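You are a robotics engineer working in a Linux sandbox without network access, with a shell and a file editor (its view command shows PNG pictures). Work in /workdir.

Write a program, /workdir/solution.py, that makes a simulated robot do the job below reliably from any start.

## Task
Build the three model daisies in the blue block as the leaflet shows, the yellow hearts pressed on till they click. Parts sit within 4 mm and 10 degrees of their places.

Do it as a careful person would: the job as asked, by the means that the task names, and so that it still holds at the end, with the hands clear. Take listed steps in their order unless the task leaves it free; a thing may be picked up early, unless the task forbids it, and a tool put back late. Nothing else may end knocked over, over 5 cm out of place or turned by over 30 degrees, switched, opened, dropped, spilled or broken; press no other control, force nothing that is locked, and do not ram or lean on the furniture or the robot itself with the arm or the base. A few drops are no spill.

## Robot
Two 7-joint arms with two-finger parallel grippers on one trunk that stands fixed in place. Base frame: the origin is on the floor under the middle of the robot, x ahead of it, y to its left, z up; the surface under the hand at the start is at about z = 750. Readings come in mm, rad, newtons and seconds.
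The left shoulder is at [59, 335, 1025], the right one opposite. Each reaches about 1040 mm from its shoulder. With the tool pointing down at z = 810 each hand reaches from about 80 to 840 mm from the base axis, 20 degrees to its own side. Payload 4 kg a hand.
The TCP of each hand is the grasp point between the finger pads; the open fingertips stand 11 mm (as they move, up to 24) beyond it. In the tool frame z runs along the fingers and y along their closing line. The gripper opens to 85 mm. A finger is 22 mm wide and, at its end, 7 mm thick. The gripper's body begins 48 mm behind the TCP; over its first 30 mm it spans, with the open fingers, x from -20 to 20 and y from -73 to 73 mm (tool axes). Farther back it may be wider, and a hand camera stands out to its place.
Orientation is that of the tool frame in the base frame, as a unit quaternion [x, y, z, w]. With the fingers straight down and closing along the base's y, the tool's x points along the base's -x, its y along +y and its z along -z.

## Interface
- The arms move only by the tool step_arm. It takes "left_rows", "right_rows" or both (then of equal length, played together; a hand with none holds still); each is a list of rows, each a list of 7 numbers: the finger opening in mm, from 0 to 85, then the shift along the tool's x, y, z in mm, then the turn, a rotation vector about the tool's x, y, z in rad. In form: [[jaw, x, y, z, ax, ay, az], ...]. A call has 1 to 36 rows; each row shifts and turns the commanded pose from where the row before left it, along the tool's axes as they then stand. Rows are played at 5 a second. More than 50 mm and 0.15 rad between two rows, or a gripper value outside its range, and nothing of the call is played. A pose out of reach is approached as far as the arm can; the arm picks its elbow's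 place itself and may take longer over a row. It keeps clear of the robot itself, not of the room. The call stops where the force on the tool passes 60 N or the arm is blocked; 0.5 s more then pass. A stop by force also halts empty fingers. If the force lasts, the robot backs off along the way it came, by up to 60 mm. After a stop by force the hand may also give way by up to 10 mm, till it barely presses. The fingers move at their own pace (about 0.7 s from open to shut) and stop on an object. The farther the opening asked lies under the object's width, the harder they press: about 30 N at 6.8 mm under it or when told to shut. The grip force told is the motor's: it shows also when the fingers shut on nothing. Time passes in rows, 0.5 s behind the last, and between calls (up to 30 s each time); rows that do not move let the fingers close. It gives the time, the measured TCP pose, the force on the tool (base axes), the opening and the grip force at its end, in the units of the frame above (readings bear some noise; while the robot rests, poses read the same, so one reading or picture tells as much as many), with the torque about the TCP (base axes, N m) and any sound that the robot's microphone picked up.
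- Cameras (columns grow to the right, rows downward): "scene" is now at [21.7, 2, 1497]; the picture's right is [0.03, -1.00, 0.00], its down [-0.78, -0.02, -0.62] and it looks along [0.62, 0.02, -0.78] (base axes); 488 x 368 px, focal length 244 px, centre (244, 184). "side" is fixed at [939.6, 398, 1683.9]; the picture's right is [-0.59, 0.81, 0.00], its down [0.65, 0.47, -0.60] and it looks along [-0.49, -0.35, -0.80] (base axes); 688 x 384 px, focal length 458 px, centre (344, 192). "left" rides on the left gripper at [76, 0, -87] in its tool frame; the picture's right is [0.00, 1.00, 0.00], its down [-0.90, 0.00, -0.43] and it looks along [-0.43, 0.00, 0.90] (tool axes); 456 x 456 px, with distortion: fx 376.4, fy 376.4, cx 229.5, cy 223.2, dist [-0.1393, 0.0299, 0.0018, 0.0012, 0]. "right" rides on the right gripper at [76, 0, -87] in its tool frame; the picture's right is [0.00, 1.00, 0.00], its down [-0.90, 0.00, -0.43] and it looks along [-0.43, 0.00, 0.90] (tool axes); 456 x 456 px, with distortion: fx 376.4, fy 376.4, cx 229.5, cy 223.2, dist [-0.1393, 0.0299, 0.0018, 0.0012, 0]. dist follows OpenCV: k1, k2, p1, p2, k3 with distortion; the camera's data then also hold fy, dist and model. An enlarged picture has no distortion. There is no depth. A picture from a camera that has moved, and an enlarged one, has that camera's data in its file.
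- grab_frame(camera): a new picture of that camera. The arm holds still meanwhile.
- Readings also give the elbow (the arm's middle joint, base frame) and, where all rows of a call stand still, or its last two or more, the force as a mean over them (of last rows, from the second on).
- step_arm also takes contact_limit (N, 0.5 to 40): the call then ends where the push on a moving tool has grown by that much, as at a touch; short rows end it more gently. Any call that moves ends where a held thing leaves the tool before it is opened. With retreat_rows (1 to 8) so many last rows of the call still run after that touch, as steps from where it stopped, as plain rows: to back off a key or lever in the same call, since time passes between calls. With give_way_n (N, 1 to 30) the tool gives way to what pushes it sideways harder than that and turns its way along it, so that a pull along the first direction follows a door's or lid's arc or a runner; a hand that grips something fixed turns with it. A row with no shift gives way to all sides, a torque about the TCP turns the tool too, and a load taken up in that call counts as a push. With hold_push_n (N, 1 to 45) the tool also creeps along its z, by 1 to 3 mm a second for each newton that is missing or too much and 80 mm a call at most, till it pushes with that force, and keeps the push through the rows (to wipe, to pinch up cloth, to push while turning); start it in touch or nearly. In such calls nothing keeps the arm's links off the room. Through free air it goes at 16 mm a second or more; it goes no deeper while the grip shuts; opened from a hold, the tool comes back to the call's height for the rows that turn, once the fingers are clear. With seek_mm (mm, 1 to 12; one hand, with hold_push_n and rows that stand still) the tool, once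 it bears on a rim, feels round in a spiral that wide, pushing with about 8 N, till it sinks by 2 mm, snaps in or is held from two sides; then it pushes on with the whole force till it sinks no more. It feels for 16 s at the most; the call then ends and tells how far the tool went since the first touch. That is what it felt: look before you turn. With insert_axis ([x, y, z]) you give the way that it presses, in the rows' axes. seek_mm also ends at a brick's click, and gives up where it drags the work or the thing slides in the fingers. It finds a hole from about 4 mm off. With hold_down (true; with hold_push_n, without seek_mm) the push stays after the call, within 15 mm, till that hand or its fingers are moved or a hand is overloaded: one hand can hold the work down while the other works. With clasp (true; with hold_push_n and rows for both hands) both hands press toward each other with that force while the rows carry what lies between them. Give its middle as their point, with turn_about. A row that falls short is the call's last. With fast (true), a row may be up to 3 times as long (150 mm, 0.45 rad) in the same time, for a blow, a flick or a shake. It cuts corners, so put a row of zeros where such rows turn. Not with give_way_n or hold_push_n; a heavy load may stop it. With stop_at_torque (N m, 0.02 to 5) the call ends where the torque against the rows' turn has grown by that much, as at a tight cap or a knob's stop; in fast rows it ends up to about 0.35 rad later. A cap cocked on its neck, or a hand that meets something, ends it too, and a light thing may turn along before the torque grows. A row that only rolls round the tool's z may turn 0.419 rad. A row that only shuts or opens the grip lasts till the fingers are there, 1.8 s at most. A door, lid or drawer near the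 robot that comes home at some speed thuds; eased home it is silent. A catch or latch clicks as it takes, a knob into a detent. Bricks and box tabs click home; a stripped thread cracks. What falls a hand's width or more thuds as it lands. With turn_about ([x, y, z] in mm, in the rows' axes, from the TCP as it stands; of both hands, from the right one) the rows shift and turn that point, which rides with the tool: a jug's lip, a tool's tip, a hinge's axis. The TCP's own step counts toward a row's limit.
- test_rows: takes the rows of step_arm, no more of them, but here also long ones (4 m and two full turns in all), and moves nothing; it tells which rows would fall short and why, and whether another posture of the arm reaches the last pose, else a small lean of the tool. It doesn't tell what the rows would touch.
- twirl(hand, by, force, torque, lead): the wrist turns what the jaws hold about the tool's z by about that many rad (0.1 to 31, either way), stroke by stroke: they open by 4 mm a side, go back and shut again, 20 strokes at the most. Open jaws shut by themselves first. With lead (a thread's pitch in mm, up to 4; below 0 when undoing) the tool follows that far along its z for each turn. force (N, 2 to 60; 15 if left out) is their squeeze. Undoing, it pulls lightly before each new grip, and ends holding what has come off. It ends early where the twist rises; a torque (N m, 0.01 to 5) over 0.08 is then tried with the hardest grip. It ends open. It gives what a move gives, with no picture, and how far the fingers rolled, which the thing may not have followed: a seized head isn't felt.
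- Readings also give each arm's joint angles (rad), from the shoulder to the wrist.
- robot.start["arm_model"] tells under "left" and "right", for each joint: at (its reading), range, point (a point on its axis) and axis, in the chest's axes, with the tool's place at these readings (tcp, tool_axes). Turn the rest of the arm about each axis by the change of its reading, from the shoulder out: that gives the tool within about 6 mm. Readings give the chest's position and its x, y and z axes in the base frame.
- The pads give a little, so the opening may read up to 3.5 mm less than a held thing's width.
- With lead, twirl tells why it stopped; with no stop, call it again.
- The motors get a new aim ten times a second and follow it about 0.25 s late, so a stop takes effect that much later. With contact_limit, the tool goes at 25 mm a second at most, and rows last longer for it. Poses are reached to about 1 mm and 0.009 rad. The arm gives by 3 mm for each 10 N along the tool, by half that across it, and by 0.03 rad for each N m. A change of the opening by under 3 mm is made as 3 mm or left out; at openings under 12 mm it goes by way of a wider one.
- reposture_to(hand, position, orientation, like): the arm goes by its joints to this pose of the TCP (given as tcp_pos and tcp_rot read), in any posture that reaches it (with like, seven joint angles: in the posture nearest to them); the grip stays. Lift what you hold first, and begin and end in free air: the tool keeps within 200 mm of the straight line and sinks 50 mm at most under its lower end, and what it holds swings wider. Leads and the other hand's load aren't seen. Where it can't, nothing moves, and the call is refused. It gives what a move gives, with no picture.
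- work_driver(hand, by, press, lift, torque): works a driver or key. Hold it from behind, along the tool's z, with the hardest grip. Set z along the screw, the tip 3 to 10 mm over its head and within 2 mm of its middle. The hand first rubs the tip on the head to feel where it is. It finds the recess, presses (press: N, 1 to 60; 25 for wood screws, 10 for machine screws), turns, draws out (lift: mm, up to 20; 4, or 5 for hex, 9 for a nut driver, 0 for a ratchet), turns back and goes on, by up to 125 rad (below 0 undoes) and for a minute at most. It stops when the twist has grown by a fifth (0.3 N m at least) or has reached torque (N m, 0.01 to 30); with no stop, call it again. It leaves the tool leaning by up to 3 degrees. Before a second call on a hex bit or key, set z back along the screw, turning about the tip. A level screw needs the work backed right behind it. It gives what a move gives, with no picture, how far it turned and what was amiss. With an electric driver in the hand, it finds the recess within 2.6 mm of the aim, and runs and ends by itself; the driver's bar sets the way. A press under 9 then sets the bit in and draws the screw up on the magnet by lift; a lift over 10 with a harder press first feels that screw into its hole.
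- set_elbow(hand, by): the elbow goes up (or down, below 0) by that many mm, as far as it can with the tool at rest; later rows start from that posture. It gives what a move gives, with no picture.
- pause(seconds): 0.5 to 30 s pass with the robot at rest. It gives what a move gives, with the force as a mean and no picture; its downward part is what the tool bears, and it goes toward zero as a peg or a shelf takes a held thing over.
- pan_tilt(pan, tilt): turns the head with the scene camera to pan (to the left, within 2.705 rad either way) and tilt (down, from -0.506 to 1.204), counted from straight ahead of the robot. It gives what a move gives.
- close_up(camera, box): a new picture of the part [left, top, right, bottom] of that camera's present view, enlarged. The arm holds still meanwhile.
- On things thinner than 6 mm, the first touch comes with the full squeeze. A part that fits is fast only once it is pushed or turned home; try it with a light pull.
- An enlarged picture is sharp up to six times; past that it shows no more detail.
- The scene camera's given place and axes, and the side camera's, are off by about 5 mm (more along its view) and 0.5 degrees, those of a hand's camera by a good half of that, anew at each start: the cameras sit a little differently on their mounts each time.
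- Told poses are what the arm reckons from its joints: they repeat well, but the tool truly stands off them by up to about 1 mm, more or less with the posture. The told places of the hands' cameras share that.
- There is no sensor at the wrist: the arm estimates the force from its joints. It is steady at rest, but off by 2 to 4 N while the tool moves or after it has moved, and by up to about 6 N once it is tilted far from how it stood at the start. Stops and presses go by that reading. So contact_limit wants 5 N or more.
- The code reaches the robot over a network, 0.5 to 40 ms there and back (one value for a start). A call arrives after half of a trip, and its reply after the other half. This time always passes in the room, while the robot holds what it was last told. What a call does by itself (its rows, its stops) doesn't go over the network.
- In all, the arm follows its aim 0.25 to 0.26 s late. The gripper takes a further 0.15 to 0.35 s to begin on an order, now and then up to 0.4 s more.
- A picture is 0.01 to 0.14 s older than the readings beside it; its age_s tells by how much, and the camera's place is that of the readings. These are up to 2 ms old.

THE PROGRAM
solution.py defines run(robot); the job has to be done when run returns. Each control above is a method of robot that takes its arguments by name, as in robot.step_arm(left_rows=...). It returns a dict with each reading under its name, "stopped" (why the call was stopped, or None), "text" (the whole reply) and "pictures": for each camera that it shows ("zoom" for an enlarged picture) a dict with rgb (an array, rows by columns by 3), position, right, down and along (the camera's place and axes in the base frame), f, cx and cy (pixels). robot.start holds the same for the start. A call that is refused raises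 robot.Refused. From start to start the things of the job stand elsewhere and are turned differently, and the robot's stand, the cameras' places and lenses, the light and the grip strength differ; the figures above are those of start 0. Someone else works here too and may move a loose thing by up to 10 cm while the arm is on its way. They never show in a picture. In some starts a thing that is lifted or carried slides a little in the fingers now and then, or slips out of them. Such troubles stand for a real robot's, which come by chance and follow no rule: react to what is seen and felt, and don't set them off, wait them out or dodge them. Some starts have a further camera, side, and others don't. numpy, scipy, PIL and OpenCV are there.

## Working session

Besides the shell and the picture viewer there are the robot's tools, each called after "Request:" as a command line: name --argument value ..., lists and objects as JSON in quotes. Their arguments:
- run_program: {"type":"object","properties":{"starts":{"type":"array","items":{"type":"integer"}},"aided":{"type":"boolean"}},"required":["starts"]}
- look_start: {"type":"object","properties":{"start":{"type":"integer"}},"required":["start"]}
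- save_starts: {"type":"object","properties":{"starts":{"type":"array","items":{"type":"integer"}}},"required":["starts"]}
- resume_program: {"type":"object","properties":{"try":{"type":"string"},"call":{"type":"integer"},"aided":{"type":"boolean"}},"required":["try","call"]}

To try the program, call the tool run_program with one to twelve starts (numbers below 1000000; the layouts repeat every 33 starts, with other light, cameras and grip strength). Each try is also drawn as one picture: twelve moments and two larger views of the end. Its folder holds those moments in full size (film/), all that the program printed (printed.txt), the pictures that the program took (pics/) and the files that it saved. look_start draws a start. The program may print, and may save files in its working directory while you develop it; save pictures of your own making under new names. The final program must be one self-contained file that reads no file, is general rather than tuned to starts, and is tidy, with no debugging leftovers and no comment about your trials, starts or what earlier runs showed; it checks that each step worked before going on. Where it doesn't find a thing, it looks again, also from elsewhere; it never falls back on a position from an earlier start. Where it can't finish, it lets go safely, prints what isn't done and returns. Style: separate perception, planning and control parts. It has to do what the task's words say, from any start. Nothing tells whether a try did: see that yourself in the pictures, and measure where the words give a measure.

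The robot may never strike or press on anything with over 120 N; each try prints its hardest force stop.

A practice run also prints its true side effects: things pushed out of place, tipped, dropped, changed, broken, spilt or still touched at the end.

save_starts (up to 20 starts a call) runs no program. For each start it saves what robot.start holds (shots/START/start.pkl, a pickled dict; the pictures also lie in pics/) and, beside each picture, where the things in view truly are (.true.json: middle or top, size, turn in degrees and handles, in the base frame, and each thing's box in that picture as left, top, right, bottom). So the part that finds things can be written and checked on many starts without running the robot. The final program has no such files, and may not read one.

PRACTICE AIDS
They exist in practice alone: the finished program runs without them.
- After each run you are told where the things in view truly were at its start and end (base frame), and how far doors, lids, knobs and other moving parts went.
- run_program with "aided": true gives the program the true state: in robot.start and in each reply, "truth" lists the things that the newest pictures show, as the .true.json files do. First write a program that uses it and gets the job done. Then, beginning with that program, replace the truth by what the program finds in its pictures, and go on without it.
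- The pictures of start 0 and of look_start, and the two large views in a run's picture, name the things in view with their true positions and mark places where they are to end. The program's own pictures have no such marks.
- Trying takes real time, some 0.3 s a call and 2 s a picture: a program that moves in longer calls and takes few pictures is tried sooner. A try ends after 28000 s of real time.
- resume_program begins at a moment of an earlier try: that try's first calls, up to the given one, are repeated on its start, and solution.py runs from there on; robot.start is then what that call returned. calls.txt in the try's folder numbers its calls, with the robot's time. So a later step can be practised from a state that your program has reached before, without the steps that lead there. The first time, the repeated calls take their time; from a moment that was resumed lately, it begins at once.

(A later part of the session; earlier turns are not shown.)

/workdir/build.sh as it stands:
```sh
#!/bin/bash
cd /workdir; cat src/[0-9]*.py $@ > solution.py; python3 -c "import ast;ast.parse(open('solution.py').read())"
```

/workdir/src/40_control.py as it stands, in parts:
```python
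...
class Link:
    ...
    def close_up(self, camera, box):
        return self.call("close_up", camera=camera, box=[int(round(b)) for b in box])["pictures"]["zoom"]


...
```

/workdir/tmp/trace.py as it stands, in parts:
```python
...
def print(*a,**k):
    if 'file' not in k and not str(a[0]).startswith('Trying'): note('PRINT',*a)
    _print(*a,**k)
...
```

Request:
run_program --starts '[33,36,37,39,42,47,49,51]'

```text
start 33: the program ran to its end; ended at 1249 s after 615 calls; force stops 0; side effects: none; picture: runs/030_start33/film.png
truly, at the start (base frame, mm): stoneware flower block middle [595.0, 20.0, 779.0], turned -90.0 degrees; short daisy stem middle [404.0, -13.0, 778.0], turned 0.0 degrees; daisy leaf pair middle [357.0, 306.0, 769.0], turned 123.0 degrees; daisy calyx middle [580.0, 167.0, 768.0], turned 132.0 degrees; daisy petal ring middle [394.0, -139.0, 768.0], turned 37.0 degrees; tall daisy stem middle [494.0, 22.0, 778.0], turned 0.0 degrees; daisy leaf pair middle [579.0, 361.0, 769.0], turned 94.0 degrees; daisy calyx middle [433.0, 204.0, 768.0], turned -144.0 degrees; daisy petal ring middle [517.0, -178.0, 768.0], turned -140.0 degrees; medium daisy stem middle [449.0, 4.0, 778.0], turned 0.0 degrees; daisy leaf pair middle [450.0, 389.0, 762.0], turned -33.0 degrees; daisy calyx middle [386.0, 216.0, 768.0], turned 109.0 degrees; daisy petal ring middle [695.0, -351.0, 763.0], turned 79.0 degrees; daisy heart middle [391.0, -222.0, 770.0], turned 10.0 degrees; daisy heart middle [415.0, -310.0, 770.0], turned -95.0 degrees; daisy heart middle [526.0, -301.0, 770.0], turned -57.0 degrees
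truly, at the end (base frame, mm): stoneware flower block middle [595.0, 20.0, 779.0], turned -90.0 degrees; short daisy stem middle [595.0, 100.0, 839.0], turned 43.0 degrees; daisy leaf pair middle [596.0, -60.0, 870.0], turned -89.0 degrees; daisy calyx middle [595.0, 100.0, 889.0], turned -160.0 degrees; daisy petal ring middle [596.0, -60.0, 935.0], turned 144.0 degrees; tall daisy stem middle [595.0, 20.0, 874.0], turned 30.0 degrees; daisy leaf pair middle [595.0, 100.0, 835.0], turned -90.0 degrees; daisy calyx middle [596.0, -59.0, 924.0], turned 92.0 degrees; daisy petal ring middle [594.0, 100.0, 900.0], turned 83.0 degrees; medium daisy stem middle [596.0, -60.0, 856.0], turned 71.0 degrees; daisy leaf pair middle [595.0, 20.0, 905.0], turned 90.0 degrees; daisy calyx middle [595.0, 20.0, 959.0], turned -13.0 degrees; daisy petal ring middle [595.0, 20.0, 970.0], turned -50.0 degrees; daisy heart middle [595.0, 20.0, 976.0], turned 114.0 degrees; daisy heart middle [595.0, -60.0, 941.0], turned -155.0 degrees; daisy heart middle [595.0, 100.0, 906.0], turned -19.0 degrees
Trying again: the petal ring isn't in the right hand
All three daisies are built.

start 36: the program ran to its end; ended at 1348 s after 695 calls; force stops 0; side effects: none; picture: runs/030_start36/film.png
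truly, at the start (base frame, mm): stoneware flower block middle [589.0, 55.0, 779.0], turned -105.0 degrees; short daisy stem middle [404.0, 36.0, 778.0], turned 0.0 degrees; daisy leaf pair middle [473.0, 441.0, 763.0], turned -49.0 degrees; daisy calyx middle [451.0, 263.0, 768.0], turned -117.0 degrees; daisy petal ring middle [467.0, -90.0, 768.0], turned -173.0 degrees; tall daisy stem middle [494.0, 72.0, 778.0], turned 0.0 degrees; daisy leaf pair middle [366.0, 343.0, 769.0], turned -114.0 degrees; daisy calyx middle [639.0, 238.0, 768.0], turned -34.0 degrees; daisy petal ring middle [498.0, -260.0, 768.0], turned -123.0 degrees; medium daisy stem middle [449.0, 54.0, 778.0], turned 0.0 degrees; daisy leaf pair middle [522.0, 224.0, 769.0], turned 35.0 degrees; daisy calyx middle [638.0, 362.0, 768.0], turned -93.0 degrees; daisy petal ring middle [647.0, -235.0, 768.0], turned 34.0 degrees; daisy heart middle [565.0, -161.0, 770.0], turned -95.0 degrees; daisy heart middle [371.0, -262.0, 770.0], turned -99.0 degrees; daisy heart middle [573.0, -260.0, 770.0], turned -138.0 degrees
truly, at the end (base frame, mm): stoneware flower block middle [589.0, 55.0, 779.0], turned -105.0 degrees; short daisy stem middle [610.0, 132.0, 839.0], turned 28.0 degrees; daisy leaf pair middle [610.0, 132.0, 835.0], turned 75.0 degrees; daisy calyx middle [589.0, 56.0, 959.0], turned -11.0 degrees; daisy petal ring middle [568.0, -22.0, 935.0], turned 63.0 degrees; tall daisy stem middle [589.0, 56.0, 874.0], turned -150.0 degrees; daisy leaf pair middle [568.0, -22.0, 870.0], turned -106.0 degrees; daisy calyx middle [610.0, 132.0, 889.0], turned -33.0 degrees; daisy petal ring middle [589.0, 56.0, 970.0], turned 148.0 degrees; medium daisy stem middle [568.0, -22.0, 856.0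], turned 7.0 degrees; daisy leaf pair middle [589.0, 55.0, 905.0], turned 76.0 degrees; daisy calyx middle [568.0, -22.0, 924.0], turned 28.0 degrees; daisy petal ring middle [609.0, 132.0, 900.0], turned 50.0 degrees; daisy heart middle [610.0, 132.0, 906.0], turned 158.0 degrees; daisy heart middle [589.0, 56.0, 976.0], turned -68.0 degrees; daisy heart middle [568.0, -22.0, 941.0], turned -85.0 degrees
Trying again: the left hand stopped in row 7 (left hand): the held thing left the tool; the commanded pose is now the measured one
Trying again: the calyx isn't where it was
All three daisies are built.

start 37: the program ran to its end; ended at 1206 s after 629 calls; force stops 0; side effects: none; picture: runs/030_start37/film.png
truly, at the start (base frame, mm): stoneware flower block middle [545.0, -80.0, 779.0], turned -90.0 degrees; short daisy stem middle [354.0, -113.0, 778.0], turned 0.0 degrees; daisy leaf pair middle [586.0, 135.0, 769.0], turned 118.0 degrees; daisy calyx middle [421.0, 281.0, 755.0], turned -155.0 degrees; daisy petal ring middle [376.0, -356.0, 768.0], turned -178.0 degrees; tall daisy stem middle [444.0, -78.0, 778.0], turned 0.0 degrees; daisy leaf pair middle [427.0, 103.0, 769.0], turned -70.0 degrees; daisy calyx middle [329.0, 262.0, 768.0], turned -120.0 degrees; daisy petal ring middle [463.0, -437.0, 766.0], turned -98.0 degrees; medium daisy stem middle [399.0, -96.0, 778.0], turned 0.0 degrees; daisy leaf pair middle [326.0, 29.0, 769.0], turned 145.0 degrees; daisy calyx middle [543.0, 243.0, 768.0], turned -59.0 degrees; daisy petal ring middle [609.0, -347.0, 768.0], turned -55.0 degrees; daisy heart middle [306.0, -216.0, 770.0], turned 79.0 degrees; daisy heart middle [379.0, -467.0, 758.0], turned -49.0 degrees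; daisy heart middle [402.0, -297.0, 770.0], turned -29.0 degrees
truly, at the end (base frame, mm): stoneware flower block middle [545.0, -80.0, 779.0], turned -90.0 degrees; short daisy stem middle [545.0, 0.0, 839.0], turned -61.0 degrees; daisy leaf pair middle [545.0, 0.0, 835.0], turned 90.0 degrees; daisy calyx middle [545.0, -159.0, 924.0], turned 126.0 degrees; daisy petal ring middle [545.0, 0.0, 900.0], turned -65.0 degrees; tall daisy stem middle [545.0, -80.0, 874.0], turned 40.0 degrees; daisy leaf pair middle [545.0, -160.0, 870.0], turned -90.0 degrees; daisy calyx middle [545.0, -80.0, 959.0], turned 131.0 degrees; daisy petal ring middle [545.0, -159.0, 935.0], turned 158.0 degrees; medium daisy stem middle [545.0, -160.0, 856.0], turned 14.0 degrees; daisy leaf pair middle [546.0, -80.0, 905.0], turned 90.0 degrees; daisy calyx middle [545.0, 0.0, 889.0], turned -119.0 degrees; daisy petal ring middle [545.0, -80.0, 970.0], turned -109.0 degrees; daisy heart middle [545.0, -160.0, 941.0], turned -23.0 degrees; daisy heart middle [545.0, -80.0, 976.0], turned 92.0 degrees; daisy heart middle [545.0, 0.0, 906.0], turned -1.0 degrees
Trying again: the fingers missed the petal ring
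All three daisies are built.

start 39: the program ran to its end; ended at 1250 s after 705 calls; force stops 0; side effects: none; picture: runs/030_start39/film.png
truly, at the start (base frame, mm): stoneware flower block middle [495.0, 70.0, 779.0], turned -90.0 degrees; short daisy stem middle [304.0, 37.0, 778.0], turned 0.0 degrees; daisy leaf pair middle [524.0, 372.0, 769.0], turned 67.0 degrees; daisy calyx middle [447.0, 359.0, 768.0], turned 34.0 degrees; daisy petal ring middle [390.0, -193.0, 768.0], turned 8.0 degrees; tall daisy stem middle [394.0, 72.0, 778.0], turned 0.0 degrees; daisy leaf pair middle [283.0, 277.0, 769.0], turned 5.0 degrees; daisy calyx middle [386.0, 388.0, 768.0], turned -35.0 degrees; daisy petal ring middle [410.0, -115.0, 768.0], turned -90.0 degrees; medium daisy stem middle [349.0, 54.0, 778.0], turned 0.0 degrees; daisy leaf pair middle [300.0, 171.0, 769.0], turned -170.0 degrees; daisy calyx middle [416.0, 490.0, 755.0], turned -130.0 degrees; daisy petal ring middle [528.0, -201.0, 768.0], turned 21.0 degrees; daisy heart middle [289.0, -173.0, 770.0], turned -90.0 degrees; daisy heart middle [468.0, -270.0, 770.0], turned 179.0 degrees; daisy heart middle [280.0, -324.0, 760.0], turned 10.0 degrees
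truly, at the end (base frame, mm): stoneware flower block middle [495.0, 70.0, 779.0], turned -90.0 degrees; short daisy stem middle [495.0, 150.0, 839.0], turned 58.0 degrees; daisy leaf pair middle [495.0, -10.0, 870.0], turned 92.0 degrees; daisy calyx middle [494.0, -10.0, 924.0], turned -50.0 degrees; daisy petal ring middle [495.0, 70.0, 970.0], turned 150.0 degrees; tall daisy stem middle [495.0, 70.0, 874.0], turned 31.0 degrees; daisy leaf pair middle [495.0, 150.0, 835.0], turned 92.0 degrees; daisy calyx middle [495.0, 70.0, 959.0], turned -129.0 degrees; daisy petal ring middle [495.0, 150.0, 900.0], turned -179.0 degrees; medium daisy stem middle [495.0, -10.0, 856.0], turned 63.0 degrees; daisy leaf pair middle [494.0, 70.0, 905.0], turned 91.0 degrees; daisy calyx middle [495.0, 150.0, 889.0], turned -6.0 degrees; daisy petal ring middle [495.0, -10.0, 935.0], turned 114.0 degrees; daisy heart middle [495.0, -10.0, 941.0], turned -174.0 degrees; daisy heart middle [495.0, 150.0, 906.0], turned -146.0 degrees; daisy heart middle [495.0, 70.0, 976.0], turned -150.0 degrees
Trying again: there is no way to take the heart
The heart of the daisy with the short stem may not sit right.

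start 42: the program ran to its end; ended at 1428 s after 726 calls; force stops 0; side effects: none; picture: runs/030_start42/film.png
truly, at the start (base frame, mm): stoneware flower block middle [495.0, -80.0, 779.0], turned -90.0 degrees; short daisy stem middle [304.0, -113.0, 778.0], turned 0.0 degrees; daisy leaf pair middle [439.0, 158.0, 769.0], turned -29.0 degrees; daisy calyx middle [580.0, 164.0, 768.0], turned 158.0 degrees; daisy petal ring middle [290.0, -257.0, 768.0], turned 35.0 degrees; tall daisy stem middle [394.0, -78.0, 778.0], turned 0.0 degrees; daisy leaf pair middle [443.0, 258.0, 769.0], turned -75.0 degrees; daisy calyx middle [238.0, 51.0, 758.0], turned -108.0 degrees; daisy petal ring middle [388.0, -235.0, 768.0], turned -170.0 degrees; medium daisy stem middle [349.0, -96.0, 778.0], turned 0.0 degrees; daisy leaf pair middle [502.0, 166.0, 769.0], turned 90.0 degrees; daisy calyx middle [375.0, 67.0, 768.0], turned -117.0 degrees; daisy petal ring middle [499.0, -408.0, 768.0], turned 163.0 degrees; daisy heart middle [420.0, -305.0, 770.0], turned -29.0 degrees; daisy heart middle [435.0, -372.0, 770.0], turned -88.0 degrees; daisy heart middle [468.0, -321.0, 770.0], turned 84.0 degrees
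truly, at the end (base frame, mm): stoneware flower block middle [495.0, -80.0, 779.0], turned -90.0 degrees; short daisy stem middle [495.0, 0.0, 839.0], turned 30.0 degrees; daisy leaf pair middle [495.0, -81.0, 905.0], turned 90.0 degrees; daisy calyx middle [495.0, 0.0, 889.0], turned -122.0 degrees; daisy petal ring middle [495.0, -160.0, 935.0], turned 153.0 degrees; tall daisy stem middle [495.0, -80.0, 874.0], turned 16.0 degrees; daisy leaf pair middle [495.0, 0.0, 835.0], turned 91.0 degrees; daisy calyx middle [495.0, -80.0, 959.0], turned 98.0 degrees; daisy petal ring middle [495.0, 0.0, 900.0], turned -92.0 degrees; medium daisy stem middle [495.0, -159.0, 856.0], turned 17.0 degrees; daisy leaf pair middle [496.0, -159.0, 870.0], turned 90.0 degrees; daisy calyx middle [495.0, -159.0, 924.0], turned 25.0 degrees; daisy petal ring middle [495.0, -80.0, 970.0], turned -129.0 degrees; daisy heart middle [495.0, -80.0, 976.0], turned -82.0 degrees; daisy heart middle [495.0, -159.0, 941.0], turned 94.0 degrees; daisy heart middle [495.0, 0.0, 906.0], turned 6.0 degrees
Trying again: the petal ring isn't in the left hand
Trying again: the petal ring isn't in the left hand
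Trying again: the petal ring isn't in the left hand
All three daisies are built.

start 47: the program ran to its end; ended at 1192 s after 604 calls; force stops 0; side effects: none; picture: runs/030_start47/film.png
truly, at the start (base frame, mm): stoneware flower block middle [645.0, 20.0, 779.0], turned -90.0 degrees; short daisy stem middle [454.0, -13.0, 778.0], turned 0.0 degrees; daisy leaf pair middle [439.0, 359.0, 769.0], turned -131.0 degrees; daisy calyx middle [718.0, 255.0, 768.0], turned 102.0 degrees; daisy petal ring middle [524.0, -154.0, 768.0], turned -175.0 degrees; tall daisy stem middle [544.0, 22.0, 778.0], turned 0.0 degrees; daisy leaf pair middle [584.0, 291.0, 769.0], turned 173.0 degrees; daisy calyx middle [458.0, 236.0, 768.0], turned 4.0 degrees; daisy petal ring middle [618.0, -314.0, 768.0], turned 123.0 degrees; medium daisy stem middle [499.0, 4.0, 778.0], turned 0.0 degrees; daisy leaf pair middle [420.0, 128.0, 769.0], turned -48.0 degrees; daisy calyx middle [501.0, 211.0, 768.0], turned 168.0 degrees; daisy petal ring middle [666.0, -157.0, 768.0], turned -114.0 degrees; daisy heart middle [460.0, -279.0, 770.0], turned -163.0 degrees; daisy heart middle [540.0, -321.0, 770.0], turned 113.0 degrees; daisy heart middle [406.0, -138.0, 770.0], turned 60.0 degrees
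truly, at the end (base frame, mm): stoneware flower block middle [645.0, 20.0, 779.0], turned -90.0 degrees; short daisy stem middle [645.0, 100.0, 839.0], turned 29.0 degrees; daisy leaf pair middle [645.0, 100.0, 835.0], turned -90.0 degrees; daisy calyx middle [645.0, 101.0, 889.0], turned 164.0 degrees; daisy petal ring middle [646.0, -60.0, 935.0], turned -68.0 degrees; tall daisy stem middle [645.0, 20.0, 874.0], turned 33.0 degrees; daisy leaf pair middle [644.0, 20.0, 905.0], turned -90.0 degrees; daisy calyx middle [645.0, -60.0, 924.0], turned -14.0 degrees; daisy petal ring middle [645.0, 20.0, 970.0], turned -172.0 degrees; medium daisy stem middle [645.0, -60.0, 856.0], turned -47.0 degrees; daisy leaf pair middle [646.0, -60.0, 870.0], turned -92.0 degrees; daisy calyx middle [645.0, 20.0, 959.0], turned 68.0 degrees; daisy petal ring middle [645.0, 100.0, 900.0], turned 170.0 degrees; daisy heart middle [645.0, -60.0, 941.0], turned 169.0 degrees; daisy heart middle [645.0, 100.0, 906.0], turned 126.0 degrees; daisy heart middle [645.0, 20.0, 976.0], turned 161.0 degrees
All three daisies are built.

start 49: the program ran to its end; ended at 1172 s after 596 calls; force stops 0; side effects: none; picture: runs/030_start49/film.png
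truly, at the start (base frame, mm): stoneware flower block middle [545.0, -80.0, 779.0], turned -90.0 degrees; short daisy stem middle [354.0, -113.0, 778.0], turned 0.0 degrees; daisy leaf pair middle [314.0, 233.0, 769.0], turned 50.0 degrees; daisy calyx middle [448.0, 265.0, 768.0], turned 164.0 degrees; daisy petal ring middle [362.0, -291.0, 768.0], turned -114.0 degrees; tall daisy stem middle [444.0, -78.0, 778.0], turned 0.0 degrees; daisy leaf pair middle [316.0, 41.0, 769.0], turned -59.0 degrees; daisy calyx middle [360.0, 307.0, 755.0], turned 132.0 degrees; daisy petal ring middle [460.0, -265.0, 768.0], turned -90.0 degrees; medium daisy stem middle [399.0, -96.0, 778.0], turned 0.0 degrees; daisy leaf pair middle [571.0, 258.0, 769.0], turned 152.0 degrees; daisy calyx middle [514.0, 154.0, 768.0], turned -177.0 degrees; daisy petal ring middle [595.0, -381.0, 768.0], turned 34.0 degrees; daisy heart middle [384.0, -403.0, 770.0], turned -54.0 degrees; daisy heart middle [355.0, -215.0, 770.0], turned 116.0 degrees; daisy heart middle [498.0, -364.0, 770.0], turned 149.0 degrees
truly, at the end (base frame, mm): stoneware flower block middle [545.0, -80.0, 779.0], turned -90.0 degrees; short daisy stem middle [545.0, 0.0, 839.0], turned -57.0 degrees; daisy leaf pair middle [545.0, 0.0, 835.0], turned 89.0 degrees; daisy calyx middle [545.0, 0.0, 889.0], turned 64.0 degrees; daisy petal ring middle [545.0, -79.0, 970.0], turned 3.0 degrees; tall daisy stem middle [545.0, -80.0, 874.0], turned 32.0 degrees; daisy leaf pair middle [545.0, -160.0, 870.0], turned -90.0 degrees; daisy calyx middle [545.0, -160.0, 924.0], turned -90.0 degrees; daisy petal ring middle [545.0, -159.0, 935.0], turned -68.0 degrees; medium daisy stem middle [545.0, -160.0, 856.0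], turned 13.0 degrees; daisy leaf pair middle [545.0, -80.0, 905.0], turned 90.0 degrees; daisy calyx middle [545.0, -80.0, 959.0], turned 74.0 degrees; daisy petal ring middle [545.0, 0.0, 900.0], turned 82.0 degrees; daisy heart middle [545.0, -160.0, 941.0], turned 147.0 degrees; daisy heart middle [545.0, -80.0, 976.0], turned 175.0 degrees; daisy heart middle [545.0, 0.0, 906.0], turned 110.0 degrees
Trying again: the petal ring isn't in the right hand
All three daisies are built.

start 51: the program ran to its end; ended at 1162 s after 605 calls; force stops 0; side effects: none; picture: runs/030_start51/film.png
truly, at the start (base frame, mm): stoneware flower block middle [530.0, 61.0, 779.0], turned -83.0 degrees; short daisy stem middle [354.0, 37.0, 778.0], turned 0.0 degrees; daisy leaf pair middle [311.0, 227.0, 769.0], turned -92.0 degrees; daisy calyx middle [413.0, 212.0, 768.0], turned -118.0 degrees; daisy petal ring middle [327.0, -128.0, 768.0], turned -31.0 degrees; tall daisy stem middle [444.0, 72.0, 778.0], turned 0.0 degrees; daisy leaf pair middle [567.0, 443.0, 757.0], turned 3.0 degrees; daisy calyx middle [592.0, 214.0, 768.0], turned 101.0 degrees; daisy petal ring middle [460.0, -128.0, 768.0], turned -179.0 degrees; medium daisy stem middle [399.0, 54.0, 778.0], turned 0.0 degrees; daisy leaf pair middle [549.0, 348.0, 769.0], turned -69.0 degrees; daisy calyx middle [322.0, 356.0, 768.0], turned 20.0 degrees; daisy petal ring middle [560.0, -151.0, 768.0], turned 67.0 degrees; daisy heart middle [289.0, 0.0, 760.0], turned 85.0 degrees; daisy heart middle [450.0, -275.0, 770.0], turned 166.0 degrees; daisy heart middle [319.0, -240.0, 770.0], turned -176.0 degrees
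truly, at the end (base frame, mm): stoneware flower block middle [530.0, 61.0, 779.0], turned -83.0 degrees; short daisy stem middle [520.0, 141.0, 839.0], turned 95.0 degrees; daisy leaf pair middle [530.0, 61.0, 905.0], turned -83.0 degrees; daisy calyx middle [539.0, -18.0, 924.0], turned -179.0 degrees; daisy petal ring middle [539.0, -18.0, 935.0], turned 113.0 degrees; tall daisy stem middle [530.0, 61.0, 874.0], turned 39.0 degrees; daisy leaf pair middle [539.0, -18.0, 870.0], turned -83.0 degrees; daisy calyx middle [519.0, 141.0, 889.0], turned -91.0 degrees; daisy petal ring middle [530.0, 61.0, 970.0], turned 82.0 degrees; medium daisy stem middle [539.0, -18.0, 856.0], turned 2.0 degrees; daisy leaf pair middle [520.0, 141.0, 835.0], turned -84.0 degrees; daisy calyx middle [530.0, 61.0, 959.0], turned -109.0 degrees; daisy petal ring middle [519.0, 141.0, 900.0], turned -79.0 degrees; daisy heart middle [530.0, 61.0, 976.0], turned 42.0 degrees; daisy heart middle [520.0, 141.0, 906.0], turned -167.0 degrees; daisy heart middle [539.0, -18.0, 941.0], turned 103.0 degrees
All three daisies are built.
```

```bash
cd /workdir; cp solution.py tmp/solution_030.py; ls runs/030_start39 | head; ls runs/030_start39/pics | wc -l; head -5 runs/030_start39/calls.txt | cut -c1-200; grep -c . runs/030_start39/calls.txt; grep -n "heard" runs/030_start*/calls.txt | cut -c1-200 | head -40
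```

```text
calls.txt
film
film.png
pics
printed.txt
solution.py
434
1 1.7 s step_arm
2 3.1 s step_arm
3 4.4 s step_arm
4 10.1 s step_arm
5 12.2 s step_arm
705
```

View /workdir/runs/030_start39/film.png

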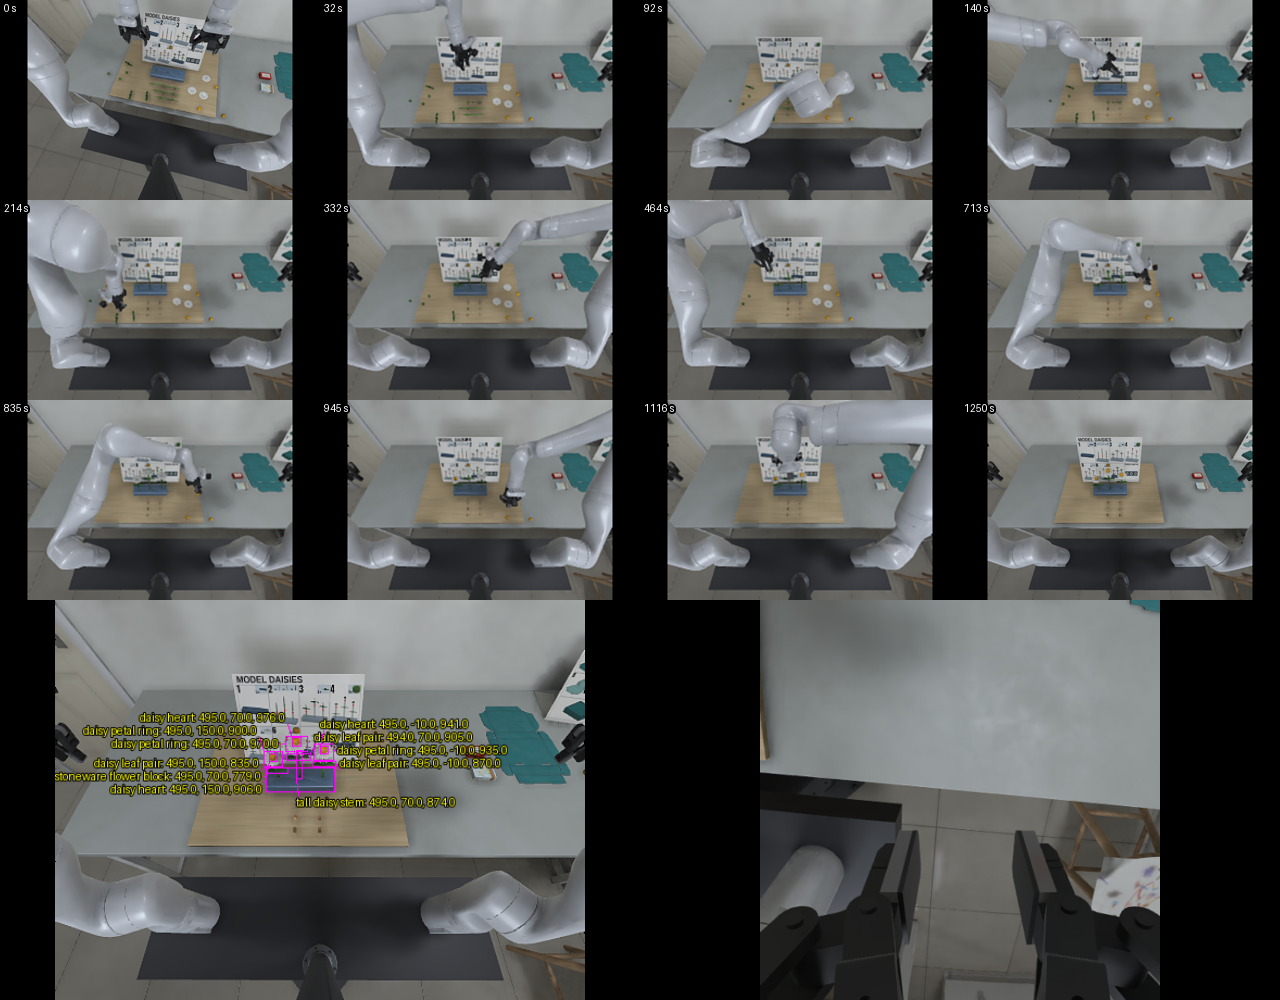

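```bash
cd /workdir; awk '$2>800 && $2<1010' runs/030_start39/calls.txt | awk '{printf "%s:%s:%s ", $1,$2,substr($4,1,5)}'; echo; ls runs/030_start39/pics | grep png | tail -95 | tr '\n' ' '; cat tmp/mont.py
```

```text
478:800.7:step_ 479:802.2:step_ 480:806.9:step_ 481:806.9:close 482:810.3:step_ 483:810.4:close 484:814.1:step_ 485:817.4:step_ 486:817.4:close 487:820.0:step_ 488:820.0:close 489:825.0:step_ 490:827.0:repos 491:828.5:step_ 492:834.8:step_ 493:834.8:close 494:836.2:step_ 495:837.3:step_ 496:838.8:step_ 497:840.9:step_ 498:842.6:step_ 499:842.7:close 500:847.9:step_ 501:847.9:close 502:848.0:close 503:850.2:step_ 504:850.9:step_ 505:851.6:step_ 506:852.3:step_ 507:854.8:step_ 508:856.5:step_ 509:858.1:step_ 510:862.5:step_ 511:862.6:close 512:870.6:step_ 513:872.3:step_ 514:872.3:close 515:877.2:step_ 516:883.4:step_ 517:883.5:close 518:891.9:step_ 519:892.6:step_ 520:892.6:close 521:896.9:step_ 522:898.0:pan_t 523:898.0:grab_ 524:898.0:close 525:898.0:close 526:898.0:close 527:898.1:close 528:898.1:close 529:898.1:close 530:903.5:step_ 531:903.5:close 532:905.9:step_ 533:906.0:close 534:909.2:step_ 535:909.2:close 536:913.1:step_ 537:916.9:step_ 538:916.9:close 539:919.4:step_ 540:919.4:close 541:924.5:step_ 542:929.5:step_ 543:930.6:step_ 544:931.5:step_ 545:932.5:step_ 546:934.6:step_ 547:936.1:step_ 548:937.6:step_ 549:939.8:step_ 550:945.5:step_ 551:945.5:close 552:949.5:step_ 553:949.6:close 554:952.3:step_ 555:956.1:step_ 556:956.1:close 557:957.4:step_ 558:958.5:step_ 559:960.1:step_ 560:962.3:step_ 561:964.0:step_ 562:964.0:close 563:968.1:step_ 564:968.1:close 565:968.1:close 566:970.1:step_ 567:970.9:step_ 568:971.6:step_ 569:972.3:step_ 570:975.3:step_ 571:976.8:step_ 572:978.3:step_ 573:982.8:step_ 574:982.8:close 575:986.1:step_ 576:986.1:close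 577:989.6:step_ 578:989.7:close 579:995.1:step_ 580:995.1:close 581:999.5:step_ 582:1000.5:pan_t 583:1000.5:grab_ 584:1000.5:close 585:1000.5:close 586:1000.6:close 587:1000.6:close 588:1000.6:close 589:1000.7:close 590:1008.6:step_ 591:1008.6:close 
474_zoom.png 480_zoom.png 482_zoom.png 483_zoom.png 489_zoom.png 493_zoom.png 495_zoom.png 502_zoom.png 504_zoom.png 510_zoom.png 516_zoom.png 519_zoom.png 520_zoom.png 526_zoom.png 530_zoom.png 532_zoom.png 535_zoom.png 537_zoom.png 543_zoom.png 549_zoom.png 551_zoom.png 552_zoom.png 561_zoom.png 564_zoom.png 568_zoom.png 571_zoom.png 574_scene.png 575_zoom.png 576_zoom.png 577_zoom.png 578_zoom.png 579_zoom.png 580_zoom.png 582_zoom.png 584_zoom.png 586_zoom.png 589_zoom.png 591_zoom.png 603_zoom.png 605_zoom.png 608_zoom.png 614_zoom.png 616_zoom.png 617_zoom.png 626_zoom.png 628_zoom.png 630_zoom.png 632_zoom.png 636_scene.png 637_zoom.png 638_zoom.png 639_zoom.png 640_zoom.png 641_zoom.png 642_zoom.png 644_zoom.png 646_zoom.png 648_zoom.png 650_zoom.png 654_zoom.png 660_zoom.png 663_zoom.png 674_zoom.png 676_zoom.png 678_zoom.png 684_zoom.png 686_zoom.png 687_zoom.png 697_zoom.png 699_zoom.png 701_zoom.png 705_zoom.png 707_zoom.png 709_zoom.png 711_zoom.png 713_zoom.png 715_zoom.png 725_zoom.png 727_zoom.png 729_zoom.png 731_zoom.png 733_zoom.png 735_zoom.png 737_zoom.png 739_zoom.png 741_zoom.png 743_zoom.png 745_zoom.png 747_zoom.png 749_zoom.png 752_zoom.png 754_zoom.png 756_zoom.png 758_zoom.png 761_zoom.png import sys
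from PIL import Image
def mont(files,out,cols=2,scale=1.0):
    ims=[Image.open(f).convert('RGB') if isinstance(f,str) else Image.fromarray(f) for f in files]
    ims=[i.resize((int(i.width*scale),int(i.height*scale)),Image.LANCZOS) for i in ims]
    w=max(i.width for i in ims);h=max(i.height for i in ims)
    rows=(len(ims)+cols-1)//cols
    M=Image.new('RGB',(w*cols,h*rows))
    for k,i in enumerate(ims): M.paste(i,((k%cols)*w,(k//cols)*h))
    M.save(out)
if __name__=='__main__':
    mont(sys.argv[4:],sys.argv[1],int(sys.argv[2]),float(sys.argv[3]))
```

```bash
cd /workdir/runs/030_start39/pics; python3 /workdir/tmp/mont.py /workdir/tmp/m.png 4 0.6 561_zoom.png 564_zoom.png 568_zoom.png 571_zoom.png 626_zoom.png 628_zoom.png 630_zoom.png 632_zoom.png 644_zoom.png 646_zoom.png 648_zoom.png 650_zoom.png
```

```text
(no output)
```

View /workdir/tmp/m.png

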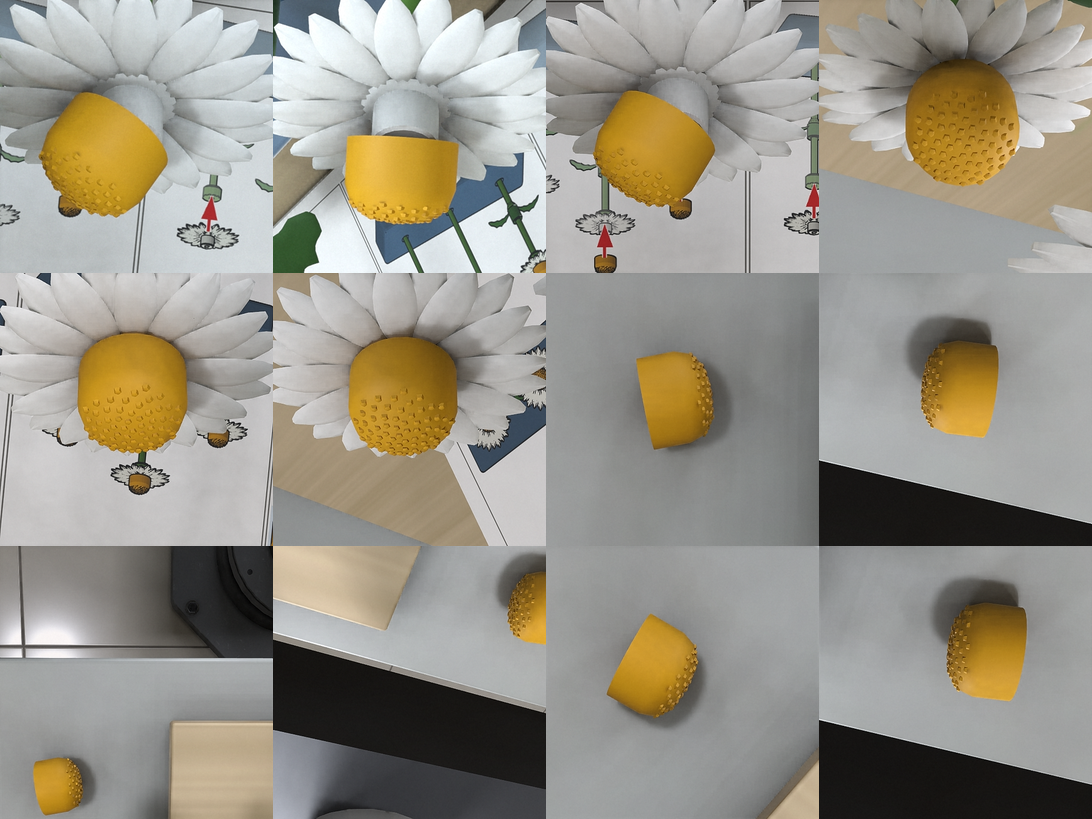

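```bash
cd /workdir/runs/030_start39/pics; python3 /workdir/tmp/mont.py /workdir/tmp/m.png 4 0.6 543_zoom.png 549_zoom.png 551_zoom.png 552_zoom.png 608_zoom.png 614_zoom.png 616_zoom.png 617_zoom.png; cat 551_zoom.json | head -c 900; cd /workdir; ./build.sh tmp/trace.py
```

```text
{"position": [483.2, 187.1, 1066.8], "right": [-0.9657, -0.2594, -0.0101], "down": [-0.2578, 0.9626, -0.0826], "along": [0.0312, -0.0772, -0.9965], "f": 1588.6, "cx": 251.9, "cy": -112.3, "age_s": 0.097}
```

View /workdir/tmp/m.png

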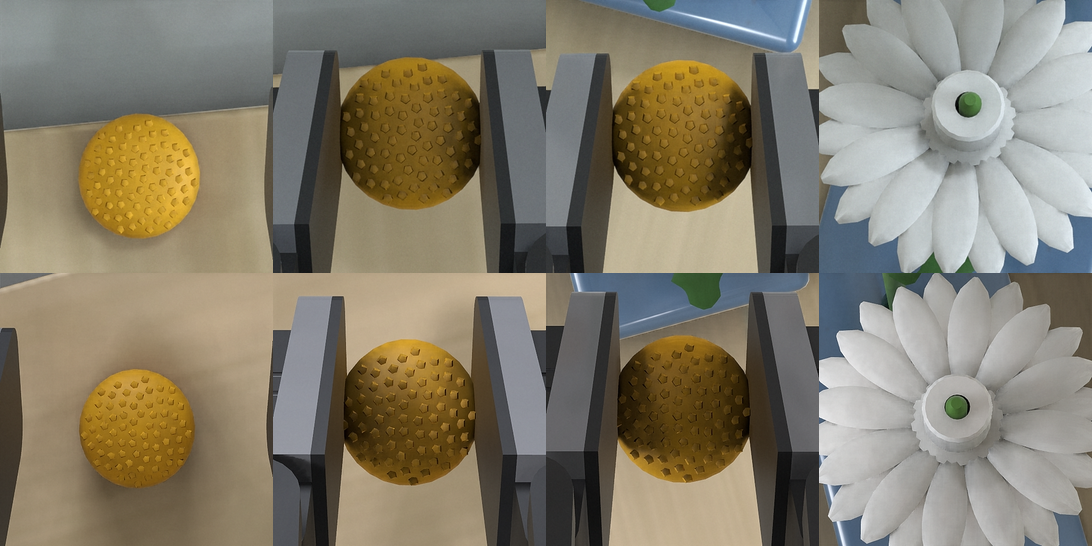

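```bash
cd /workdir; cat > solution.py <<'EOF'
import numpy as np
def run(robot):
    def show(r,tag):
        print(tag, r['text'][:700].replace('\n',' | '))
    def truth(tag):
        r=robot.close_up(camera='left',box=[100,180,360,440])
        r=robot.grab_frame(camera='scene')
        T=r['truth']; T=T['things'] if isinstance(T,dict) else T
        print(tag,[(t['name'][6:11],t['centre'],t['tilt']) for t in T if abs(t['centre'][1]-150)<25 and t['centre'][2]>800])
    show(robot.start,'start'); truth('a')
    show(robot.step_arm(left_rows=[[37,0,0,0,0,0,0]]*3),'open'); truth('b')
EOF
```

```text
(no output)
```

Request:
resume_program --try "030_start39" --call 507 --aided true

```text
start 39: the program ran to its end; ended at 856 s after 5 calls; force stops 0; side effects: none; picture: runs/031_start39/film.png
truly, at the start (base frame, mm): stoneware flower block middle [495.0, 70.0, 779.0], turned -90.0 degrees; short daisy stem middle [304.0, 37.0, 778.0], turned 0.0 degrees; daisy leaf pair middle [524.0, 372.0, 769.0], turned 67.0 degrees; daisy calyx middle [447.0, 359.0, 768.0], turned 34.0 degrees; daisy petal ring middle [390.0, -193.0, 768.0], turned 8.0 degrees; tall daisy stem middle [394.0, 72.0, 778.0], turned 0.0 degrees; daisy leaf pair middle [283.0, 277.0, 769.0], turned 5.0 degrees; daisy calyx middle [386.0, 388.0, 768.0], turned -35.0 degrees; daisy petal ring middle [410.0, -115.0, 768.0], turned -90.0 degrees; medium daisy stem middle [349.0, 54.0, 778.0], turned 0.0 degrees; daisy leaf pair middle [300.0, 171.0, 769.0], turned -170.0 degrees; daisy calyx middle [416.0, 490.0, 755.0], turned -130.0 degrees; daisy petal ring middle [528.0, -201.0, 768.0], turned 21.0 degrees; daisy heart middle [289.0, -173.0, 770.0], turned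 -90.0 degrees; daisy heart middle [468.0, -270.0, 770.0], turned 179.0 degrees; daisy heart middle [280.0, -324.0, 760.0], turned 10.0 degrees
truly, at the end (base frame, mm): stoneware flower block middle [495.0, 70.0, 779.0], turned -90.0 degrees; short daisy stem middle [495.0, 148.0, 839.0], turned 56.0 degrees; daisy leaf pair middle [495.0, -10.0, 870.0], turned 90.0 degrees; daisy calyx middle [495.0, -10.0, 924.0], turned -52.0 degrees; daisy petal ring middle [496.0, 70.0, 970.0], turned 149.0 degrees; tall daisy stem middle [495.0, 70.0, 874.0], turned 30.0 degrees; daisy leaf pair middle [495.0, 148.0, 836.0], turned 90.0 degrees; daisy calyx middle [495.0, 70.0, 959.0], turned -129.0 degrees; daisy petal ring middle [494.0, 146.0, 900.0], turned 144.0 degrees; medium daisy stem middle [495.0, -10.0, 856.0], turned 61.0 degrees; daisy leaf pair middle [495.0, 70.0, 905.0], turned 91.0 degrees; daisy calyx middle [494.0, 146.0, 889.0], turned -22.0 degrees; daisy petal ring middle [495.0, -10.0, 935.0], turned 113.0 degrees; daisy heart middle [289.0, -173.0, 770.0], turned -90.0 degrees; daisy heart middle [497.0, 140.0, 910.0], turned -156.0 degrees; daisy heart middle [280.0, -324.0, 760.0], turned 10.0 degrees
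start clock: 854.8 | left_tcp_pos: [494.0, 149.7, 931.8] | left_tcp_rot: [0.762, -0.588, 0.219, 0.159] | left_force: [0.8, -0.1, 2.3] | left_torque: [0.14, 0.35, -0.15] | left_width: 21.1 | left_gripper_force: 17.7 | left_joint angles: [-0.237, 0.431, -0.407, 1.93, -0.56, 0.663, 1.62] | left_elbow: [227.3, 377.1, 1408.0] | right_tcp_pos: [349.3, -548.4, 1092.6] | right_tcp_rot: [0.999, 0.051, 0.002, 0.002] | right_force: [-0.8, 0.6, -0.5] | right_torque: [-0.13, -0.06, -0.16] | right_width: 28.5 | right_gripper_force: 0.0 | right_joint angles: [-0.621, 0.117, 0.033, 1.585, -0.003, 1.436, 0.757] | right_elbow: [97.1, -363.1, 1442.9] | left joints allow a turn about the tool's z of: [2.967, -5.061] | chest position: [0.1, -0.1, 1024.8
a [('daisy', [495.0, 149.0, 839.0], 1), ('leaf ', [495.0, 149.0, 835.0], 1), ('petal', [494.0, 148.0, 900.0], 1), ('calyx', [494.0, 148.0, 889.0], 1), ('heart', [496.0, 142.0, 910.0], 33)]
open clock: 856.4 | left_tcp_pos: [493.0, 149.8, 931.9] | left_tcp_rot: [0.762, -0.588, 0.219, 0.159] | left_force: [1.4, -0.2, 1.1] | left_mean force: [1.27, -0.18, 1.37] | left_torque: [0.12, 0.48, -0.25] | left_width: 37.2 | left_gripper_force: 0.0 | left_joint angles: [-0.239, 0.429, -0.407, 1.932, -0.562, 0.661, 1.62] | left_elbow: [225.9, 376.9, 1408.1] | right_tcp_pos: [349.3, -548.4, 1092.6] | right_tcp_rot: [0.999, 0.051, 0.002, 0.002] | right_force: [-0.8, 0.6, -0.5] | right_mean force: [-0.79, 0.64, -0.51] | right_torque: [-0.13, -0.07, -0.17] | right_width: 28.5 | right_gripper_force: 0.1 | right_joint angles: [-0.621, 0.117, 0.033, 1.585, -0.003, 1.436, 0.759] | right_elbow: [97.1, -363.1, 1442.9] | left joints allow a t
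b [('daisy', [495.0, 148.0, 839.0], 2), ('leaf ', [495.0, 148.0, 836.0], 2), ('petal', [494.0, 146.0, 900.0], 2), ('calyx', [494.0, 146.0, 889.0], 2), ('heart', [497.0, 140.0, 910.0], 35)]
```

```bash
cd /workdir; cat > solution.py <<'EOF'
import numpy as np
from scipy.spatial.transform import Rotation
def run(robot):
    def truth(tag,r0):
        r=robot.grab_frame(camera='side') if 0 else robot.grab_frame(camera='scene')
        T=r['truth']; T=T['things'] if isinstance(T,dict) else T
        print(tag,r0['left_tcp_pos'],r0['left_force'],r0['left_width'],[(t['name'][6:11],t['centre'],t['tilt']) for t in T if abs(t['centre'][1]-150)<25 and t['centre'][2]>895])
    truth('a',robot.start)
    R=Rotation.from_quat(robot.start['left_tcp_rot']).as_matrix()
    d=R.T@np.array([0,0,-2.0])
    for k in range(8):
        r=robot.step_arm(left_rows=[[15,*d,0,0,0],[15,0,0,0,0,0,0],[15,0,0,0,0,0,0]]); truth(k,r)
EOF
```

```text
(no output)
```

Request:
resume_program --try "030_start39" --call 506 --aided true

```text
start 39: the program ran to its end; ended at 862 s after 17 calls; force stops 0; side effects: dz heart1 is still touched; picture: runs/032_start39/film.png
truly, at the start (base frame, mm): stoneware flower block middle [495.0, 70.0, 779.0], turned -90.0 degrees; short daisy stem middle [304.0, 37.0, 778.0], turned 0.0 degrees; daisy leaf pair middle [524.0, 372.0, 769.0], turned 67.0 degrees; daisy calyx middle [447.0, 359.0, 768.0], turned 34.0 degrees; daisy petal ring middle [390.0, -193.0, 768.0], turned 8.0 degrees; tall daisy stem middle [394.0, 72.0, 778.0], turned 0.0 degrees; daisy leaf pair middle [283.0, 277.0, 769.0], turned 5.0 degrees; daisy calyx middle [386.0, 388.0, 768.0], turned -35.0 degrees; daisy petal ring middle [410.0, -115.0, 768.0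], turned -90.0 degrees; medium daisy stem middle [349.0, 54.0, 778.0], turned 0.0 degrees; daisy leaf pair middle [300.0, 171.0, 769.0], turned -170.0 degrees; daisy calyx middle [416.0, 490.0, 755.0], turned -130.0 degrees; daisy petal ring middle [528.0, -201.0, 768.0], turned 21.0 degrees; daisy heart middle [289.0, -173.0, 770.0], turned -90.0 degrees; daisy heart middle [468.0, -270.0, 770.0], turned 179.0 degrees; daisy heart middle [280.0, -324.0, 760.0], turned 10.0 degrees
truly, at the end (base frame, mm): stoneware flower block middle [495.0, 70.0, 779.0], turned -90.0 degrees; short daisy stem middle [495.0, 148.0, 839.0], turned 56.0 degrees; daisy leaf pair middle [495.0, -10.0, 870.0], turned 90.0 degrees; daisy calyx middle [495.0, -10.0, 924.0], turned -52.0 degrees; daisy petal ring middle [496.0, 70.0, 970.0], turned 149.0 degrees; tall daisy stem middle [495.0, 70.0, 874.0], turned 30.0 degrees; daisy leaf pair middle [495.0, 148.0, 835.0], turned 90.0 degrees; daisy calyx middle [495.0, 70.0, 959.0], turned -129.0 degrees; daisy petal ring middle [495.0, 145.0, 899.0], turned 143.0 degrees; medium daisy stem middle [495.0, -10.0, 856.0], turned 61.0 degrees; daisy leaf pair middle [495.0, 70.0, 905.0], turned 91.0 degrees; daisy calyx middle [495.0, 146.0, 889.0], turned -23.0 degrees; daisy petal ring middle [495.0, -10.0, 935.0], turned 113.0 degrees; daisy heart middle [289.0, -173.0, 770.0], turned -90.0 degrees; daisy heart middle [496.0, 141.0, 908.0], turned -160.0 degrees; daisy heart middle [280.0, -324.0, 760.0], turned 10.0 degrees
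a [493.0, 149.3, 944.1] [0.8, 0.8, 1.6] 21.1 [('petal', [495.0, 146.0, 900.0], 2), ('heart', [495.0, 142.0, 922.0], 2)]
0 [492.8, 149.8, 942.3] [1.1, 0.1, 1.7] 21.1 [('petal', [495.0, 146.0, 900.0], 2), ('heart', [495.0, 142.0, 920.0], 2)]
1 [493.2, 150.0, 940.0] [1.1, 0.1, 2.1] 21.1 [('petal', [495.0, 146.0, 900.0], 2), ('heart', [496.0, 142.0, 917.0], 2)]
2 [493.2, 149.8, 938.0] [1.2, 0.2, 1.9] 21.1 [('petal', [495.0, 146.0, 900.0], 2), ('heart', [496.0, 142.0, 915.0], 2)]
3 [493.3, 149.9, 936.8] [1.2, 0.4, 3.7] 21.1 [('petal', [495.0, 145.0, 900.0], 1), ('heart', [496.0, 142.0, 914.0], 2)]
4 [493.7, 149.2, 935.9] [1.2, 0.8, 5.3] 21.1 [('petal', [495.0, 145.0, 900.0], 1), ('heart', [496.0, 141.0, 913.0], 5)]
5 [493.2, 149.6, 933.5] [1.0, 0.8, 5.0] 21.1 [('petal', [494.0, 146.0, 900.0], 1), ('heart', [496.0, 142.0, 911.0], 18)]
6 [493.4, 149.8, 931.8] [1.1, 0.4, 4.8] 21.1 [('petal', [494.0, 147.0, 900.0], 2), ('heart', [496.0, 142.0, 909.0], 29)]
7 [494.1, 149.1, 931.1] [0.7, 0.0, 8.0] 20.8 [('petal', [495.0, 145.0, 899.0], 4), ('heart', [496.0, 141.0, 908.0], 27)]
```

```bash
cd /workdir; cat > solution.py <<'EOF'
import numpy as np
def run(robot):
    r0=robot.start
    r=robot.grab_frame(camera='scene')
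    T=r['truth']; T=T['things'] if isinstance(T,dict) else T
    print(r0['left_tcp_pos'],r0['left_tcp_rot'],r0['left_force'],r0['left_width'],[(t['name'][6:11],t['centre'],t['tilt']) for t in T if t['centre'][1]>110 and t['centre'][2]>820])
EOF
```

```text
(no output)
```

Request:
resume_program --try "030_start39" --call 502 --aided true

```text
start 39: the program ran to its end; ended at 848 s after 1 calls; force stops 0; side effects: dz heart1 is still touched; picture: runs/033_start39/film.png
truly, at the start (base frame, mm): stoneware flower block middle [495.0, 70.0, 779.0], turned -90.0 degrees; short daisy stem middle [304.0, 37.0, 778.0], turned 0.0 degrees; daisy leaf pair middle [524.0, 372.0, 769.0], turned 67.0 degrees; daisy calyx middle [447.0, 359.0, 768.0], turned 34.0 degrees; daisy petal ring middle [390.0, -193.0, 768.0], turned 8.0 degrees; tall daisy stem middle [394.0, 72.0, 778.0], turned 0.0 degrees; daisy leaf pair middle [283.0, 277.0, 769.0], turned 5.0 degrees; daisy calyx middle [386.0, 388.0, 768.0], turned -35.0 degrees; daisy petal ring middle [410.0, -115.0, 768.0], turned -90.0 degrees; medium daisy stem middle [349.0, 54.0, 778.0], turned 0.0 degrees; daisy leaf pair middle [300.0, 171.0, 769.0], turned -170.0 degrees; daisy calyx middle [416.0, 490.0, 755.0], turned -130.0 degrees; daisy petal ring middle [528.0, -201.0, 768.0], turned 21.0 degrees; daisy heart middle [289.0, -173.0, 770.0], turned -90.0 degrees; daisy heart middle [468.0, -270.0, 770.0], turned 179.0 degrees; daisy heart middle [280.0, -324.0, 760.0], turned 10.0 degrees
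truly, at the end (base frame, mm): stoneware flower block middle [495.0, 70.0, 779.0], turned -90.0 degrees; short daisy stem middle [495.0, 148.0, 839.0], turned 56.0 degrees; daisy leaf pair middle [495.0, -10.0, 870.0], turned 90.0 degrees; daisy calyx middle [495.0, -10.0, 924.0], turned -52.0 degrees; daisy petal ring middle [496.0, 70.0, 970.0], turned 149.0 degrees; tall daisy stem middle [495.0, 70.0, 874.0], turned 30.0 degrees; daisy leaf pair middle [495.0, 148.0, 836.0], turned 91.0 degrees; daisy calyx middle [495.0, 70.0, 959.0], turned -129.0 degrees; daisy petal ring middle [495.0, 146.0, 900.0], turned 143.0 degrees; medium daisy stem middle [495.0, -10.0, 856.0], turned 61.0 degrees; daisy leaf pair middle [495.0, 70.0, 905.0], turned 91.0 degrees; daisy calyx middle [494.0, 146.0, 889.0], turned -23.0 degrees; daisy petal ring middle [495.0, -10.0, 935.0], turned 113.0 degrees; daisy heart middle [289.0, -173.0, 770.0], turned -90.0 degrees; daisy heart middle [481.0, 201.0, 929.0], turned -161.0 degrees; daisy heart middle [280.0, -324.0, 760.0], turned 10.0 degrees
[478.6, 207.9, 952.2] [0.765, -0.588, 0.21, 0.155] [1.4, 0.4, 1.2] 21.1 [('daisy', [495.0, 148.0, 839.0], 2), ('leaf ', [495.0, 148.0, 836.0], 2), ('petal', [495.0, 146.0, 900.0], 2), ('calyx', [494.0, 146.0, 889.0], 2), ('heart', [481.0, 201.0, 929.0], 3)]
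```

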